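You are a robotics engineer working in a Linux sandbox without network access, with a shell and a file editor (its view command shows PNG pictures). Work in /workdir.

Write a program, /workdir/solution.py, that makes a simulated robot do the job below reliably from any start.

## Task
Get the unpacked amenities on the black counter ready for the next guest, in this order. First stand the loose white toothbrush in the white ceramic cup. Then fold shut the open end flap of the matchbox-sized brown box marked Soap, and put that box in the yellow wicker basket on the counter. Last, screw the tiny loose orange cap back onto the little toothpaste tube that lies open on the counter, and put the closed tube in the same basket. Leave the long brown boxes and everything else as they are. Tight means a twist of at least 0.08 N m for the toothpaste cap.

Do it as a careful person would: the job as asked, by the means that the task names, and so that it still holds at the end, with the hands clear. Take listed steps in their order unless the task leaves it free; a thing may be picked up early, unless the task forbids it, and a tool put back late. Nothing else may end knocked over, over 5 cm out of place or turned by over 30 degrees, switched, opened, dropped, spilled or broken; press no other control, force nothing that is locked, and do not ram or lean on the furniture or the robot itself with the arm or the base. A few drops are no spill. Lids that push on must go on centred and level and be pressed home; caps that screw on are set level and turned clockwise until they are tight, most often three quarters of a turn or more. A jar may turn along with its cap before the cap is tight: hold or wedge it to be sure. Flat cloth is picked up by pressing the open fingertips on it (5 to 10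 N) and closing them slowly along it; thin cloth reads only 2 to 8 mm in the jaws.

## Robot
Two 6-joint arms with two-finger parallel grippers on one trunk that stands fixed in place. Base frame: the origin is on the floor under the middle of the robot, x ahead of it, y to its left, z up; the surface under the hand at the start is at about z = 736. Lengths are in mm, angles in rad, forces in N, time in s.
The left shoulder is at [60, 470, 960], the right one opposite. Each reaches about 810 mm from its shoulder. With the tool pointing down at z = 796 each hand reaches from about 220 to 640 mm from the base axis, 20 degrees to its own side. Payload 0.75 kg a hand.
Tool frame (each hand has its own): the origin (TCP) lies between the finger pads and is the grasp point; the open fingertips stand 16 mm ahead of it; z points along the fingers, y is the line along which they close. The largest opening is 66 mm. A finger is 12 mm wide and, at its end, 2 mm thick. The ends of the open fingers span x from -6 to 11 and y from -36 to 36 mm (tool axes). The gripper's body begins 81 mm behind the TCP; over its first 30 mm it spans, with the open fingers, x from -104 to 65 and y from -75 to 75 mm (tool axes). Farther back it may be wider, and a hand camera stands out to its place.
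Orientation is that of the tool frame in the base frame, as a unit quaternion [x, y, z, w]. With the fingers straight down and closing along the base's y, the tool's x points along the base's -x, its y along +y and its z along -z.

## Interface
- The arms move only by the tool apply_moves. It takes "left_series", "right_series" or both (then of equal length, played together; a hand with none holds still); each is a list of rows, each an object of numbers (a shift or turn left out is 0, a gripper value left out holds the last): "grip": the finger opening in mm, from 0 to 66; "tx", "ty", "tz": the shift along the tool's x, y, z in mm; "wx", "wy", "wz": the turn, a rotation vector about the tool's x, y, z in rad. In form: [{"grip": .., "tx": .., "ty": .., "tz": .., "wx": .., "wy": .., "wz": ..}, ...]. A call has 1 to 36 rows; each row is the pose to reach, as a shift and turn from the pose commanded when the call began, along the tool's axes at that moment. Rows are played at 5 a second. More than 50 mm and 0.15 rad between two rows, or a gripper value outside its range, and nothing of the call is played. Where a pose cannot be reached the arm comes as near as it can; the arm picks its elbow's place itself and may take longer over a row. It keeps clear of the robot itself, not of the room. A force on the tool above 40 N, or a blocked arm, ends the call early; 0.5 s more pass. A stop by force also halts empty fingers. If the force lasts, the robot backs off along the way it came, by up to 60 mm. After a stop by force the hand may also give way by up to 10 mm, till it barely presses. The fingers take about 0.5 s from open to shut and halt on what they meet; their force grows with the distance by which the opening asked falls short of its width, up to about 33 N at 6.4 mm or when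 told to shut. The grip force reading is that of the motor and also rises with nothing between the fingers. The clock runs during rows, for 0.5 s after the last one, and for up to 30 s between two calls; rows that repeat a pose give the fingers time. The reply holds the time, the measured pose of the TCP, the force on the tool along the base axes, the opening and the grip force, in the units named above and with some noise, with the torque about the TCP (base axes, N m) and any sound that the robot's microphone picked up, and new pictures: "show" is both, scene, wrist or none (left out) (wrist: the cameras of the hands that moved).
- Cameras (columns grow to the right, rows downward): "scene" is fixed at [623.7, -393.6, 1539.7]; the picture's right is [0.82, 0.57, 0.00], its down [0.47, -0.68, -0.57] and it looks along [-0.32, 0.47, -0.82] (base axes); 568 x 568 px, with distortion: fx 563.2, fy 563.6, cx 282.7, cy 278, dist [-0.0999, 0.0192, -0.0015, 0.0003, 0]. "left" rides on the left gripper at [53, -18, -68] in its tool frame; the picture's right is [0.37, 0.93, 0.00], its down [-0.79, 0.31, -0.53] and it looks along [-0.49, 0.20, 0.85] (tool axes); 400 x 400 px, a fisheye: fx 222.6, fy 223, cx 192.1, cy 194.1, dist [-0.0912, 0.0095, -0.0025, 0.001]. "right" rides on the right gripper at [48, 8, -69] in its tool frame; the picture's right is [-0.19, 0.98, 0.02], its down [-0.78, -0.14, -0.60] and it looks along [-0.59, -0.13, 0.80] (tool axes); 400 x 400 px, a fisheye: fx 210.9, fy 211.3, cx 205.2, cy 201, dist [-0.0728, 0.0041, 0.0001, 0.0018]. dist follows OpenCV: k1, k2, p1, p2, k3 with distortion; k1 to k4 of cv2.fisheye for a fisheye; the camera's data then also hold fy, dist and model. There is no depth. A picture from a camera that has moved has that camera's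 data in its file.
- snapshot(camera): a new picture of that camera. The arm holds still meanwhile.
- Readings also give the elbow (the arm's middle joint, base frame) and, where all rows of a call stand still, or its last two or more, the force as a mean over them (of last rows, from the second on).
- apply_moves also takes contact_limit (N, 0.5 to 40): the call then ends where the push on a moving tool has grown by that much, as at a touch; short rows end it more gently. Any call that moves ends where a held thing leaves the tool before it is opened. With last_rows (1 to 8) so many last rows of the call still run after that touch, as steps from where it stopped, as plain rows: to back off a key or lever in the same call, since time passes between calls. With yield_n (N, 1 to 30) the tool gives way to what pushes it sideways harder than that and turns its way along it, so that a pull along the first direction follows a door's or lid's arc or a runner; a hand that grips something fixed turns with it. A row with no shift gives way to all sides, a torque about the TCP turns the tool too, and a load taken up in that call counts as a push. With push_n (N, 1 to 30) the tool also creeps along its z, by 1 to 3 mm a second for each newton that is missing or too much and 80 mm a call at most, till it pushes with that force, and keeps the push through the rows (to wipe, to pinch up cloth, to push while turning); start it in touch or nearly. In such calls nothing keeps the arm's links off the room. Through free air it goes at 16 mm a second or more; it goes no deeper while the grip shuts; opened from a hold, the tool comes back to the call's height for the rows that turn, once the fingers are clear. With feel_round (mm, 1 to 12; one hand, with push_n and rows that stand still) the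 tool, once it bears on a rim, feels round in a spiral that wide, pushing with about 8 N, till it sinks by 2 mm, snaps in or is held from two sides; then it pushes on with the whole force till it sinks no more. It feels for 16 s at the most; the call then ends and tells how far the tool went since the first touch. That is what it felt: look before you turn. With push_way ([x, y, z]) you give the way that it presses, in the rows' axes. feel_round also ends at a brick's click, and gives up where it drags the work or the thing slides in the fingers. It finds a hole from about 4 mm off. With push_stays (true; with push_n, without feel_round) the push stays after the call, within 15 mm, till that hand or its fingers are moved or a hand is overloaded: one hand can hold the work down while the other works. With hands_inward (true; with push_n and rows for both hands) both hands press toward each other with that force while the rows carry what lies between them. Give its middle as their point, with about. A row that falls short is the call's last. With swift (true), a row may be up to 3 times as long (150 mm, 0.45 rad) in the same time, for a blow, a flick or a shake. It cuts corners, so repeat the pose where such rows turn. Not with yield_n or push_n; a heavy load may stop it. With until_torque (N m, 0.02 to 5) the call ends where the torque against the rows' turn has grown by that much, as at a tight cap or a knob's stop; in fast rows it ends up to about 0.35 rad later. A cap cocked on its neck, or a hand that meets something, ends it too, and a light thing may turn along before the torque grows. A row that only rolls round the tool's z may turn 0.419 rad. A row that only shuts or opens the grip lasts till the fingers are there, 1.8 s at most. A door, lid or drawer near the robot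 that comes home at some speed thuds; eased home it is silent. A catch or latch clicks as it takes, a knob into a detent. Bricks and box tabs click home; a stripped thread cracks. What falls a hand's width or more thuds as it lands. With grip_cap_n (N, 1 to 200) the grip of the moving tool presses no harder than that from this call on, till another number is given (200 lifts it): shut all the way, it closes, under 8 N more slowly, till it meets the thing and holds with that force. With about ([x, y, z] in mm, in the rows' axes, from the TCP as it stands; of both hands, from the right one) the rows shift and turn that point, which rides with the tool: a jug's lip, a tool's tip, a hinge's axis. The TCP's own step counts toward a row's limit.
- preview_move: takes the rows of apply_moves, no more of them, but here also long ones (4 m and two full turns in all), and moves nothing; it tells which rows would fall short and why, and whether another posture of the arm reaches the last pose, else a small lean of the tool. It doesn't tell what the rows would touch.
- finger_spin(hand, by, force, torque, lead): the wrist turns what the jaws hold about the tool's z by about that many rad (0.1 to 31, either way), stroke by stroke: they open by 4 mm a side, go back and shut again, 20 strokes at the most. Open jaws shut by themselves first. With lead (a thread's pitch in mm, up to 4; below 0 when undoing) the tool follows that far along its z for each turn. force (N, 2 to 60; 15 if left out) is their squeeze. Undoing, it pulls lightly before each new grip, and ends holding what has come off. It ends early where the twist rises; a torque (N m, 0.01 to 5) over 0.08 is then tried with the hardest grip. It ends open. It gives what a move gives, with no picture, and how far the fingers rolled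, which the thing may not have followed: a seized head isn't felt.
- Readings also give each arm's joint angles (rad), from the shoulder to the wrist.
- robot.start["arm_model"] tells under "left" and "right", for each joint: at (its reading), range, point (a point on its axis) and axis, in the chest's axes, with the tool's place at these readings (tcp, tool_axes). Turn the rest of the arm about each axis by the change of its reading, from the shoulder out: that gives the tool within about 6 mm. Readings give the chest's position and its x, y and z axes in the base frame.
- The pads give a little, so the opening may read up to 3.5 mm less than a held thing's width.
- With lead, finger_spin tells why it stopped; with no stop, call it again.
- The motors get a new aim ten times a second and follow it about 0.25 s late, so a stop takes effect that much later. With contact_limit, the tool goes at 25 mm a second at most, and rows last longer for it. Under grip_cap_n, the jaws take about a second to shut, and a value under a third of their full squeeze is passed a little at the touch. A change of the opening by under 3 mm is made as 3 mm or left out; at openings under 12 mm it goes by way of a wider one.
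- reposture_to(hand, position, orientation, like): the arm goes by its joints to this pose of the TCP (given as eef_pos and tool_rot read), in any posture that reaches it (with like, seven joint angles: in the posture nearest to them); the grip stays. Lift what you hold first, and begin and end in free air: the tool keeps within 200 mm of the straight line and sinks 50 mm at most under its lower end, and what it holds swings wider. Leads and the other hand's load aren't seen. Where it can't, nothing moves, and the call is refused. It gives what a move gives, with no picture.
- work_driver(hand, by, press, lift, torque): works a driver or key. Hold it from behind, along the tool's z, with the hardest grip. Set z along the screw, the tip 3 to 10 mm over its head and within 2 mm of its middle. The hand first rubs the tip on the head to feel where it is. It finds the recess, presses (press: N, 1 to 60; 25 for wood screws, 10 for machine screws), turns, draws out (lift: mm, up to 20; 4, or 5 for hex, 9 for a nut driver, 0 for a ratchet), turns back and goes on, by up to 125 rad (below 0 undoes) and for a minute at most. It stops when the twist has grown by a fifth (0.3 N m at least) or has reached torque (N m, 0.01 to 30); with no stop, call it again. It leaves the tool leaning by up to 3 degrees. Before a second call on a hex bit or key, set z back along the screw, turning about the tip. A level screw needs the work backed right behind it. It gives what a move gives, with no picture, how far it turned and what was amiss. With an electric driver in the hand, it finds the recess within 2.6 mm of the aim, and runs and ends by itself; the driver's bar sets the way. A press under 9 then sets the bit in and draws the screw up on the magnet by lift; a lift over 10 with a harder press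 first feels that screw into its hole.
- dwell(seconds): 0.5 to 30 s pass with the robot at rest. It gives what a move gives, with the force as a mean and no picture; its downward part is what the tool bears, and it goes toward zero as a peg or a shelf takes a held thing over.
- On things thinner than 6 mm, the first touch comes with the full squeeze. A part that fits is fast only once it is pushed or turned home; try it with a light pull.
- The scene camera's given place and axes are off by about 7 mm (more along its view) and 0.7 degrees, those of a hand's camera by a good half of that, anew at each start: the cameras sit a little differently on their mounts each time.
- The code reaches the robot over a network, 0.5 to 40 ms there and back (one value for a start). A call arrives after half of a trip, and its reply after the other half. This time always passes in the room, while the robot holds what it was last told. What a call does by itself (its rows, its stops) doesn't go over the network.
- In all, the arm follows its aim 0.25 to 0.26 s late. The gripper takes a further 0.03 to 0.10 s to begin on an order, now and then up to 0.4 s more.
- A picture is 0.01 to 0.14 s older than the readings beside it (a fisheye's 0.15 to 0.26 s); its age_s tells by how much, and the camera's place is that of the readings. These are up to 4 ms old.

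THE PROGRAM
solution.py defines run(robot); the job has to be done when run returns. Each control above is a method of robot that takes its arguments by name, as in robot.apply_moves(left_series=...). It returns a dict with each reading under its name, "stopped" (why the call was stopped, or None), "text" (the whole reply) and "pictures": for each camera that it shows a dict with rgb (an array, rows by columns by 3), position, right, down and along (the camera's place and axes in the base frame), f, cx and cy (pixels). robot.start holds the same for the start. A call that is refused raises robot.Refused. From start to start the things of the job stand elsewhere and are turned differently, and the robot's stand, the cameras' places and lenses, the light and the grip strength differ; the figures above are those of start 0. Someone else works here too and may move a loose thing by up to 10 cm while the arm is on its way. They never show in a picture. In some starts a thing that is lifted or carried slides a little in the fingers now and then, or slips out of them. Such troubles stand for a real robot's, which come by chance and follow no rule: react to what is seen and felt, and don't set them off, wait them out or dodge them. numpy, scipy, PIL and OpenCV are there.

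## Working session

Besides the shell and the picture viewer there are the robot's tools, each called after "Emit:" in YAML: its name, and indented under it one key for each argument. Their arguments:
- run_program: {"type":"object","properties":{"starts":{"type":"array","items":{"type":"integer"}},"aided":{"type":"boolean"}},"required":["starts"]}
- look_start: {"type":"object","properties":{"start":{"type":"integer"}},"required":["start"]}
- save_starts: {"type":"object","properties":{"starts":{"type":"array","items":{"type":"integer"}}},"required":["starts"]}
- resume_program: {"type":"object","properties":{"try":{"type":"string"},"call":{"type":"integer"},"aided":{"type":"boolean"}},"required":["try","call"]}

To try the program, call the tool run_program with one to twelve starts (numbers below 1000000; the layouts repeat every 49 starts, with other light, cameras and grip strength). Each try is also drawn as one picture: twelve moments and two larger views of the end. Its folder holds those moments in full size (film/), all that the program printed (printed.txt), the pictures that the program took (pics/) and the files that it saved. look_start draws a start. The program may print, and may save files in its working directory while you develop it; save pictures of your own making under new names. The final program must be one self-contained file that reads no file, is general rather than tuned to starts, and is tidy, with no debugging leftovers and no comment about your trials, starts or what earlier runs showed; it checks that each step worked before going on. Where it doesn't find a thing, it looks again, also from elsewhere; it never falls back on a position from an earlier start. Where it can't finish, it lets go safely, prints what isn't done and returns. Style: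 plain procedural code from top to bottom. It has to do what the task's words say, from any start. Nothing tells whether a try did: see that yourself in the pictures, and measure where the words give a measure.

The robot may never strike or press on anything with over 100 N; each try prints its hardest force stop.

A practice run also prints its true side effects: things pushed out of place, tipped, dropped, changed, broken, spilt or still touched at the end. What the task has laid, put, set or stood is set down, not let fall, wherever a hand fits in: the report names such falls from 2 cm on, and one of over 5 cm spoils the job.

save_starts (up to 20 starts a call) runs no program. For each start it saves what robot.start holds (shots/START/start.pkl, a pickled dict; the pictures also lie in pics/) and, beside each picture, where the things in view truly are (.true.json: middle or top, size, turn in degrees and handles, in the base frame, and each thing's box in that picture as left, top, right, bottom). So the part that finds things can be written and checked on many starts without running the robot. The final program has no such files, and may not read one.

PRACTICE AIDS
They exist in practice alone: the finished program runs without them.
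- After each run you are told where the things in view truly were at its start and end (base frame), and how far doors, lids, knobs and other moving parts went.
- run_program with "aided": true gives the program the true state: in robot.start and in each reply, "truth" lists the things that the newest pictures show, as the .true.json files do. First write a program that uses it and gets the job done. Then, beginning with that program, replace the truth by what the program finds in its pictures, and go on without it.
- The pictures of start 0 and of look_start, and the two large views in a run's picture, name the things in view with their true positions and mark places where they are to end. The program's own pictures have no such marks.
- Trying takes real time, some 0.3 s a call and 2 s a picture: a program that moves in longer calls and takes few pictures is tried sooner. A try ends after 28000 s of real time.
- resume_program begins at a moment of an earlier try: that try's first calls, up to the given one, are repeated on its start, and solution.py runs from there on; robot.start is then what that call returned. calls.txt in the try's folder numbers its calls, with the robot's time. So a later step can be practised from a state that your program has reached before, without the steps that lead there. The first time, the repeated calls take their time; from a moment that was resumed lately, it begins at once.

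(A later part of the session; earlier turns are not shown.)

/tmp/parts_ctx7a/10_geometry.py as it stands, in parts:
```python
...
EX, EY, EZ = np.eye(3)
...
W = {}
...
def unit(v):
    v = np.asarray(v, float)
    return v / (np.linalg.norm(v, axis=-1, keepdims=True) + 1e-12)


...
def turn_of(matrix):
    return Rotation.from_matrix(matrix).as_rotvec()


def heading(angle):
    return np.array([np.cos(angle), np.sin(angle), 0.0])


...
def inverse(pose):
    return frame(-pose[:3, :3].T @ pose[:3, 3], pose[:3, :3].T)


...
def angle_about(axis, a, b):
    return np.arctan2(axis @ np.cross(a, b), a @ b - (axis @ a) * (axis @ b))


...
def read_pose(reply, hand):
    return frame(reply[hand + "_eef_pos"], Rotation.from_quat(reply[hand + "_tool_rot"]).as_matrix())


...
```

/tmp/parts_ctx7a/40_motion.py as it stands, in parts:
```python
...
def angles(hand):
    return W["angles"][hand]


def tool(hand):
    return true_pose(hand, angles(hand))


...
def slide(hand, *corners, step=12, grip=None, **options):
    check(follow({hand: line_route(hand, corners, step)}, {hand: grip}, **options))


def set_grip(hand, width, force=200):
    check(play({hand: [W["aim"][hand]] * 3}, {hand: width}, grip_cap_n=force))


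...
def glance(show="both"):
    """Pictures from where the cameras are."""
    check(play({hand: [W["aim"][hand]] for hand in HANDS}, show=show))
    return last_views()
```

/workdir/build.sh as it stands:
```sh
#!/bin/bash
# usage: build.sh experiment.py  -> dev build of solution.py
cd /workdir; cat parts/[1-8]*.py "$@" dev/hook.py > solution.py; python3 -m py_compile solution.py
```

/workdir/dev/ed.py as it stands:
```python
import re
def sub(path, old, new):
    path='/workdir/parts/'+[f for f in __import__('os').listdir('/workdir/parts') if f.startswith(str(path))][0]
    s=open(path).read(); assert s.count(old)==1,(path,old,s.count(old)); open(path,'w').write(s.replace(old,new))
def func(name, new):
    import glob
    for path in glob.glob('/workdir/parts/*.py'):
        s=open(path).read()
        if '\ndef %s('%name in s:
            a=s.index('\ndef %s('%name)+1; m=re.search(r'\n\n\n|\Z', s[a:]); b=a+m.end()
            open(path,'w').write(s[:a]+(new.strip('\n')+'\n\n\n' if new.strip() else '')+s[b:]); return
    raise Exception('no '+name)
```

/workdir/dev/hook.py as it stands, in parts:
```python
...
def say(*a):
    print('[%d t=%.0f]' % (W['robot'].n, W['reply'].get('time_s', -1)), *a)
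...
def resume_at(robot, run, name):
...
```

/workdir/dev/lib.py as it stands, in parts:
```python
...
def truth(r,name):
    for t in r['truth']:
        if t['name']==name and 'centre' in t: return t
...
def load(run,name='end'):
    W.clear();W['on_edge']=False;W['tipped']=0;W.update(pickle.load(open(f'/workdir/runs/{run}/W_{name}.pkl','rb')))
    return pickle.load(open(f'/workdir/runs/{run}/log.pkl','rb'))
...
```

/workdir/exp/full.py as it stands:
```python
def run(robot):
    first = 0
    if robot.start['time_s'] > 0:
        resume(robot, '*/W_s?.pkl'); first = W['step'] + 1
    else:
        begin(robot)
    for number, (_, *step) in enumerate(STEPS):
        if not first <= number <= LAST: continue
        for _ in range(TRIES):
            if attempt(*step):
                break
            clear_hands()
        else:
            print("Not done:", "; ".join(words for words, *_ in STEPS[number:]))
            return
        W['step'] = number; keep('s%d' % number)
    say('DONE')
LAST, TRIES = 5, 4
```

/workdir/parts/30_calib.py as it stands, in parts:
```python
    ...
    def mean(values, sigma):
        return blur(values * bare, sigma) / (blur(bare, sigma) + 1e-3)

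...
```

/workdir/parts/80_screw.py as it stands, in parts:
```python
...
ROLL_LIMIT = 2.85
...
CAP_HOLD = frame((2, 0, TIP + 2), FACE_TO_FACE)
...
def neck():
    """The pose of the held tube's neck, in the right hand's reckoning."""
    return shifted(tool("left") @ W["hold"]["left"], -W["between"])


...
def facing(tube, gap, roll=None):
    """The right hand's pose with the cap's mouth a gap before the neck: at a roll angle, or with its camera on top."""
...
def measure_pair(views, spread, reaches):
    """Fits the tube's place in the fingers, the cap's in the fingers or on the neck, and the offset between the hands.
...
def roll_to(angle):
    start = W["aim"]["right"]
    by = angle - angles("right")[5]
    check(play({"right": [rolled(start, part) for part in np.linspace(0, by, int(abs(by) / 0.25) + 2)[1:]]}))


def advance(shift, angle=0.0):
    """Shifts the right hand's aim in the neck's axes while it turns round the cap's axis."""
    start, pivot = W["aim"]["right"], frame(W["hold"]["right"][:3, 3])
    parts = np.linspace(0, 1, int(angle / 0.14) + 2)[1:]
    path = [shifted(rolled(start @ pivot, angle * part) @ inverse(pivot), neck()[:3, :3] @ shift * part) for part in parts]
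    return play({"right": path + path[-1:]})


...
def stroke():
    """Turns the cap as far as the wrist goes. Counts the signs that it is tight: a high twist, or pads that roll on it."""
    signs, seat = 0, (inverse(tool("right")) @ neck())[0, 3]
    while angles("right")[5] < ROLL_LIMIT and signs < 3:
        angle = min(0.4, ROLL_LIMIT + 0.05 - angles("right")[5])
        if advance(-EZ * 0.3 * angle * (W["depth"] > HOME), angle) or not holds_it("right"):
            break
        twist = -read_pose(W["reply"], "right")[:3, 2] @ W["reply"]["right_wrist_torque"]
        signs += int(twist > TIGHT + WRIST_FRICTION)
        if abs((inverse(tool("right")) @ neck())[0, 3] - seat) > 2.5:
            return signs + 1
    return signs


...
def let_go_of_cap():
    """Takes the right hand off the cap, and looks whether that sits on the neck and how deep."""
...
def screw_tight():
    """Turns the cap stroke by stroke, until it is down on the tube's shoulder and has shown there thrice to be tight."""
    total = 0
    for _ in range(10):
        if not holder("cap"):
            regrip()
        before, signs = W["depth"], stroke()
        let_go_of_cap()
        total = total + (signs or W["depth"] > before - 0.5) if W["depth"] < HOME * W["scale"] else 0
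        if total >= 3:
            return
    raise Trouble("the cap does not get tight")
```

```bash
cd /workdir && grep -a ' off ' runs/056_start10801/printed.txt | sed 's/.*s \([0-9]\)\[/[/' ; cat > exp/e35.py <<'EOF'
def spin(r):
    a,b=truth('toothpaste tube',r),truth('toothpaste cap',r)
    if not(a and b): return np.nan
    z=neck()[:3,2];z=unit([*unit(z[:2])*np.sin(np.radians(b['tilt'])),np.cos(np.radians(b['tilt']))])
    X=[unit(heading(np.radians(t['yaw']))-EZ*(heading(np.radians(t['yaw']))@z)/z[2]) for t in (a,b)]
    return np.degrees(-angle_about(z,*X))%360
def run(robot):
    resume_at(robot, '056_start10801', 's4')
    W['depth'] = -4.4; W['held'] = {'left': 'tube', 'right': None}; W['hold']['right'] = CAP_HOLD
    measure_pair(glance('wrist'), 1, (4, 2, 1)); say('RES start', spin(W['reply']))
    for force in (0, 6, 9, 12, 15, 18, 21, 26, 200, 0):
        W["hold"]["right"] = CAP_HOLD
        roll_to(-ROLL_LIMIT)
        for gap in (10, 4, 0):
            slide("right", facing(neck(), W["depth"] + gap, -ROLL_LIMIT), step=4)
        if force: set_grip("right", 0, force); set_grip("right", 0, force)
        T, lag, g = [], [], W['reply']['right_grasp_force']
        seat = (inverse(tool("right")) @ neck())[0, 3]
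        while angles("right")[5] < ROLL_LIMIT - 0.3 and abs((inverse(tool("right")) @ neck())[0, 3] - seat) < 2.5 + 9 * (force == 0):
            advance(np.zeros(3), 0.3); r = W['reply']
            T.append(-read_pose(r, "right")[:3, 2] @ r["right_wrist_torque"])
            lag.append(1000 * turn_of(read_pose(r, 'right')[:3, :3].T @ W['aim']['right'][:3, :3])[2])
        let_go_of_cap()
        say('RES force', force, g, 'n', len(T), 'T', np.percentile(T, (0, 50, 100)), '%.3f lag %.1f' % (np.mean(T), np.mean(lag)), 'spin %.0f' % spin(W['reply']))
EOF
./build.sh exp/e35.py
```

```text
[133 t=315] off -2.9 [-1.9 -0.5 15. ] q0.8 F-12 25.5 d=-4.0 62/62
[157 t=351] off -4.4 [-2.1 -1.8 15. ] q0.8 F-13 26.6 d=-5.4 63/63
[181 t=387] off -5.3 [-2.9 -3.2 12.7] q0.8 F-13 25.5 d=-5.3 64/64
[195 t=409] off -5.2 [ 0.8  1.6 12. ] q0.7 F-10 25.6 d=-5.8 64/64
```

Emit:
resume_program:
  try: "056_start10801"
  call: 157
  aided: true

```text
start 10801: the program ran to its end; ended at 727 s after 252 calls; force stops 0; side effects: toothpaste is still touched; picture: runs/057_start10801/film.png
truly, at the start (base frame, mm): toothbrush middle [430.0, -170.0, 744.0], turned 14.0 degrees; toothbrush cup top [630.0, -200.0, 744.0], turned -81.0 degrees; right end flap middle [378.0, 99.0, 761.0], turned to 143.0 degrees (shut 0.0, open 165.0); soap box middle [380.0, 130.0, 746.0], turned -93.0 degrees; counter basket middle [578.0, 25.0, 773.0], turned 27.0 degrees; toothpaste tube middle [414.0, -61.0, 745.0], turned 4.0 degrees; toothpaste cap middle [379.0, -76.0, 743.0], turned -97.0 degrees; soap bar middle [380.0, 130.0, 745.0], turned -93.0 degrees; toothbrush cup middle [630.0, -200.0, 788.0], turned -81.0 degrees; shampoo bottle cap middle [657.0, 243.0,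 806.0], turned -78.0 degrees; body wash bottle cap middle [648.0, 302.0, 806.0], turned -33.0 degrees; small shampoo bottle middle [657.0, 243.0, 774.0], turned -78.0 degrees
truly, at the end (base frame, mm): toothbrush middle [645.0, -203.0, 825.0], turned 1.0 degrees; toothbrush cup top [630.0, -200.0, 744.0], turned -81.0 degrees; right end flap middle [524.0, 19.0, 752.0], turned to -0.0 degrees (shut 0.0, open 165.0); soap box middle [546.0, 32.0, 753.0], turned -151.0 degrees; counter basket middle [578.0, 25.0, 773.0], turned 27.0 degrees; toothpaste tube middle [355.0, 61.0, 837.0], turned 1.0 degrees; toothpaste cap middle [355.0, 31.0, 851.0], turned -19.0 degrees; toothbrush cup middle [630.0, -200.0, 788.0], turned -81.0 degrees; shampoo bottle cap middle [657.0, 243.0, 806.0], turned -78.0 degrees; small shampoo bottle middle [657.0, 243.0, 774.0], turned -78.0 degrees; body wash bottle cap middle [648.0, 302.0, 806.0], turned -33.0 degrees; small body wash bottle middle [648.0, 302.0, 774.0], turned -33.0 degrees; left end flap middle [723.0, -121.0, 743.0], turned to -0.0 degrees (shut 0.0, open 165.0); lotion bottle cap middle [645.0, 364.0, 806.0], turned -17.0 degrees; small lotion bottle middle [645.0, 364.0, 774.0], turned -17.0 degrees; comb box middle [720.0, -217.0, 743.0], turned 88.0 degrees
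truly, parts that move: right end flap turns from 0 (shut) to 165 (open) degrees: 143 at the start, -0 to 143 on the way, -0 at the end; right end flap turns from 0 (shut) to 165 (open) degrees: 143 at the start, 143 to 143 on the way, 143 at the end; right end flap turns from 0 (shut) to 165 (open) degrees: -0 at the start, -0 to -0 on the way, -0 at the end; spray bottle trigger turns from 0 (shut) to 20 (open) degrees: -0 at the start, -0 to -0 on the way, -0 at the end; right end flap turns from 0 (shut) to 165 (open) degrees: -0 at the start, -0 to -0 on the way, -0 at the end; left end flap turns from 0 (shut) to 165 (open) degrees: -0 at the start, -0 to -0 on the way, -0 at the end; left end flap turns from 0 (shut) to 165 (open) degrees: -0 at the start, -0 to -0 on the way, -0 at the end; left end flap turns from 0 (shut) to 165 (open) degrees: -0 at the start, -0 to -0 on the way, -0 at the end
```

```bash
cd /workdir && grep -a 'RES\|Error\|Trouble' runs/057*/printed.txt | sed 's/.*RES//'
```

```text
 start 302.9044635619951
 force 0 0.0 n 19 T [-0.07  0.04  0.15] 0.026 lag 6.7 spin 303
 force 6 13.9 n 19 T [-0.04  0.04  0.2 ] 0.061 lag 9.5 spin 30
 force 9 12.9 n 16 T [-0.02  0.18  0.26] 0.150 lag 13.5 spin 30
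 force 12 9.6 n 8 T [0.01 0.17 0.21] 0.141 lag 8.9 spin 30
 force 15 14.2 n 17 T [0.01 0.1  0.26] 0.123 lag 11.5 spin 30
 force 18 16.9 n 17 T [0.   0.06 0.22] 0.069 lag 11.2 spin 32
 force 21 20.3 n 16 T [0.02 0.12 0.24] 0.111 lag 11.8 spin 34
 force 26 21.7 n 8 T [-0.03  0.16  0.24] 0.122 lag 8.9 spin 32
 force 200 32.7 n 16 T [0.09 0.19 0.3 ] 0.184 lag 14.4 spin 38
 force 0 0.0 n 19 T [-0.06  0.03  0.15] 0.026 lag 4.0 spin 41
```

```bash
cd /workdir; cat > dev/tq.py <<'EOF'
import re,glob,pickle,numpy as np,sys
R=[]
for d in sorted(sum((glob.glob('runs/%s*'%g) for g in sys.argv[1:]),[])):
    t=[list(map(int,re.findall(r'T(-?\d+)',l))) for l in open(d+'/printed.txt',errors='replace') if ' off ' in l]
    if len(t)<3: continue
    L=pickle.load(open(d+'/log.pkl','rb'));g=np.median([r['right_grasp_force'] for _,_,r in L[-90:] if r['right_grasp_force']>12]);del L
    s=pickle.load(open(d+'/W_end.pkl','rb'))['scale']
    rest=sum(t[2:],[]);k=next((i for i,x in enumerate(rest) if x>20),0)
    R.append((g*s,g,s,t[0]+t[1],rest[k:]))
R.sort()
print(' '.join('%.0fx%.2f'%r[1:3] for r in R))
for part in np.array_split(np.arange(len(R)),4):
    f=np.concatenate([R[i][3] for i in part]);s=np.concatenate([R[i][4] for i in part])
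    print('grip*scale %.1f'%np.mean([R[i][0] for i in part]),'running',np.percentile(f,(10,90)),'%.1f'%f.mean(),'stalled',len(s),np.percentile(s,(10,90)),'%.1f'%s.mean())
EOF
python3 dev/tq.py 054 055 056
```

```text
22x0.98 21x1.06 21x1.07 23x0.99 24x0.95 24x0.96 23x1.06 25x1.01 24x1.07 25x1.06 28x0.98 27x1.06 29x1.00 30x0.97 27x1.09 30x0.99 28x1.08 29x1.06 33x0.94 31x1.02 33x0.97 33x0.97 33x0.98 33x1.00 31x1.07 33x1.01 31x1.09 33x1.02 33x1.04 33x1.04 32x1.09 33x1.08 33x1.08 33x1.09
grip*scale 23.4 running [-3. 16.] 5.7 stalled 65 [ 4. 25.] 14.6
grip*scale 29.0 running [-4. 18.] 7.2 stalled 51 [ 5. 29.] 17.5
grip*scale 32.3 running [-3. 16.] 7.3 stalled 39 [ 7. 28.] 18.4
grip*scale 34.8 running [-4. 16.] 5.4 stalled 64 [ 4.3 29. ] 16.3
```

```bash
cd /workdir && python3 - <<'EOF'
exec(open('dev/ed.py').read())
sub(80,"            return signs + 1\n","            return min(signs + 1, 3)\n")
sub(80,"        if total >= 3:\n","        if total > 3:\n")
sub(80,"until it is down on the tube's shoulder and has shown there thrice to be tight.","until it is down on the tube's shoulder and more than one stroke shows it tight.")
EOF
./build.sh exp/full.py; python3 -c "print([49*(250+7*k)+24+k for k in range(8)], [49*333+k for k in (0,4,11,15)])"
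```

```text
[12274, 12618, 12962, 13306, 13650, 13994, 14338, 14682] [16317, 16321, 16328, 16332]
```

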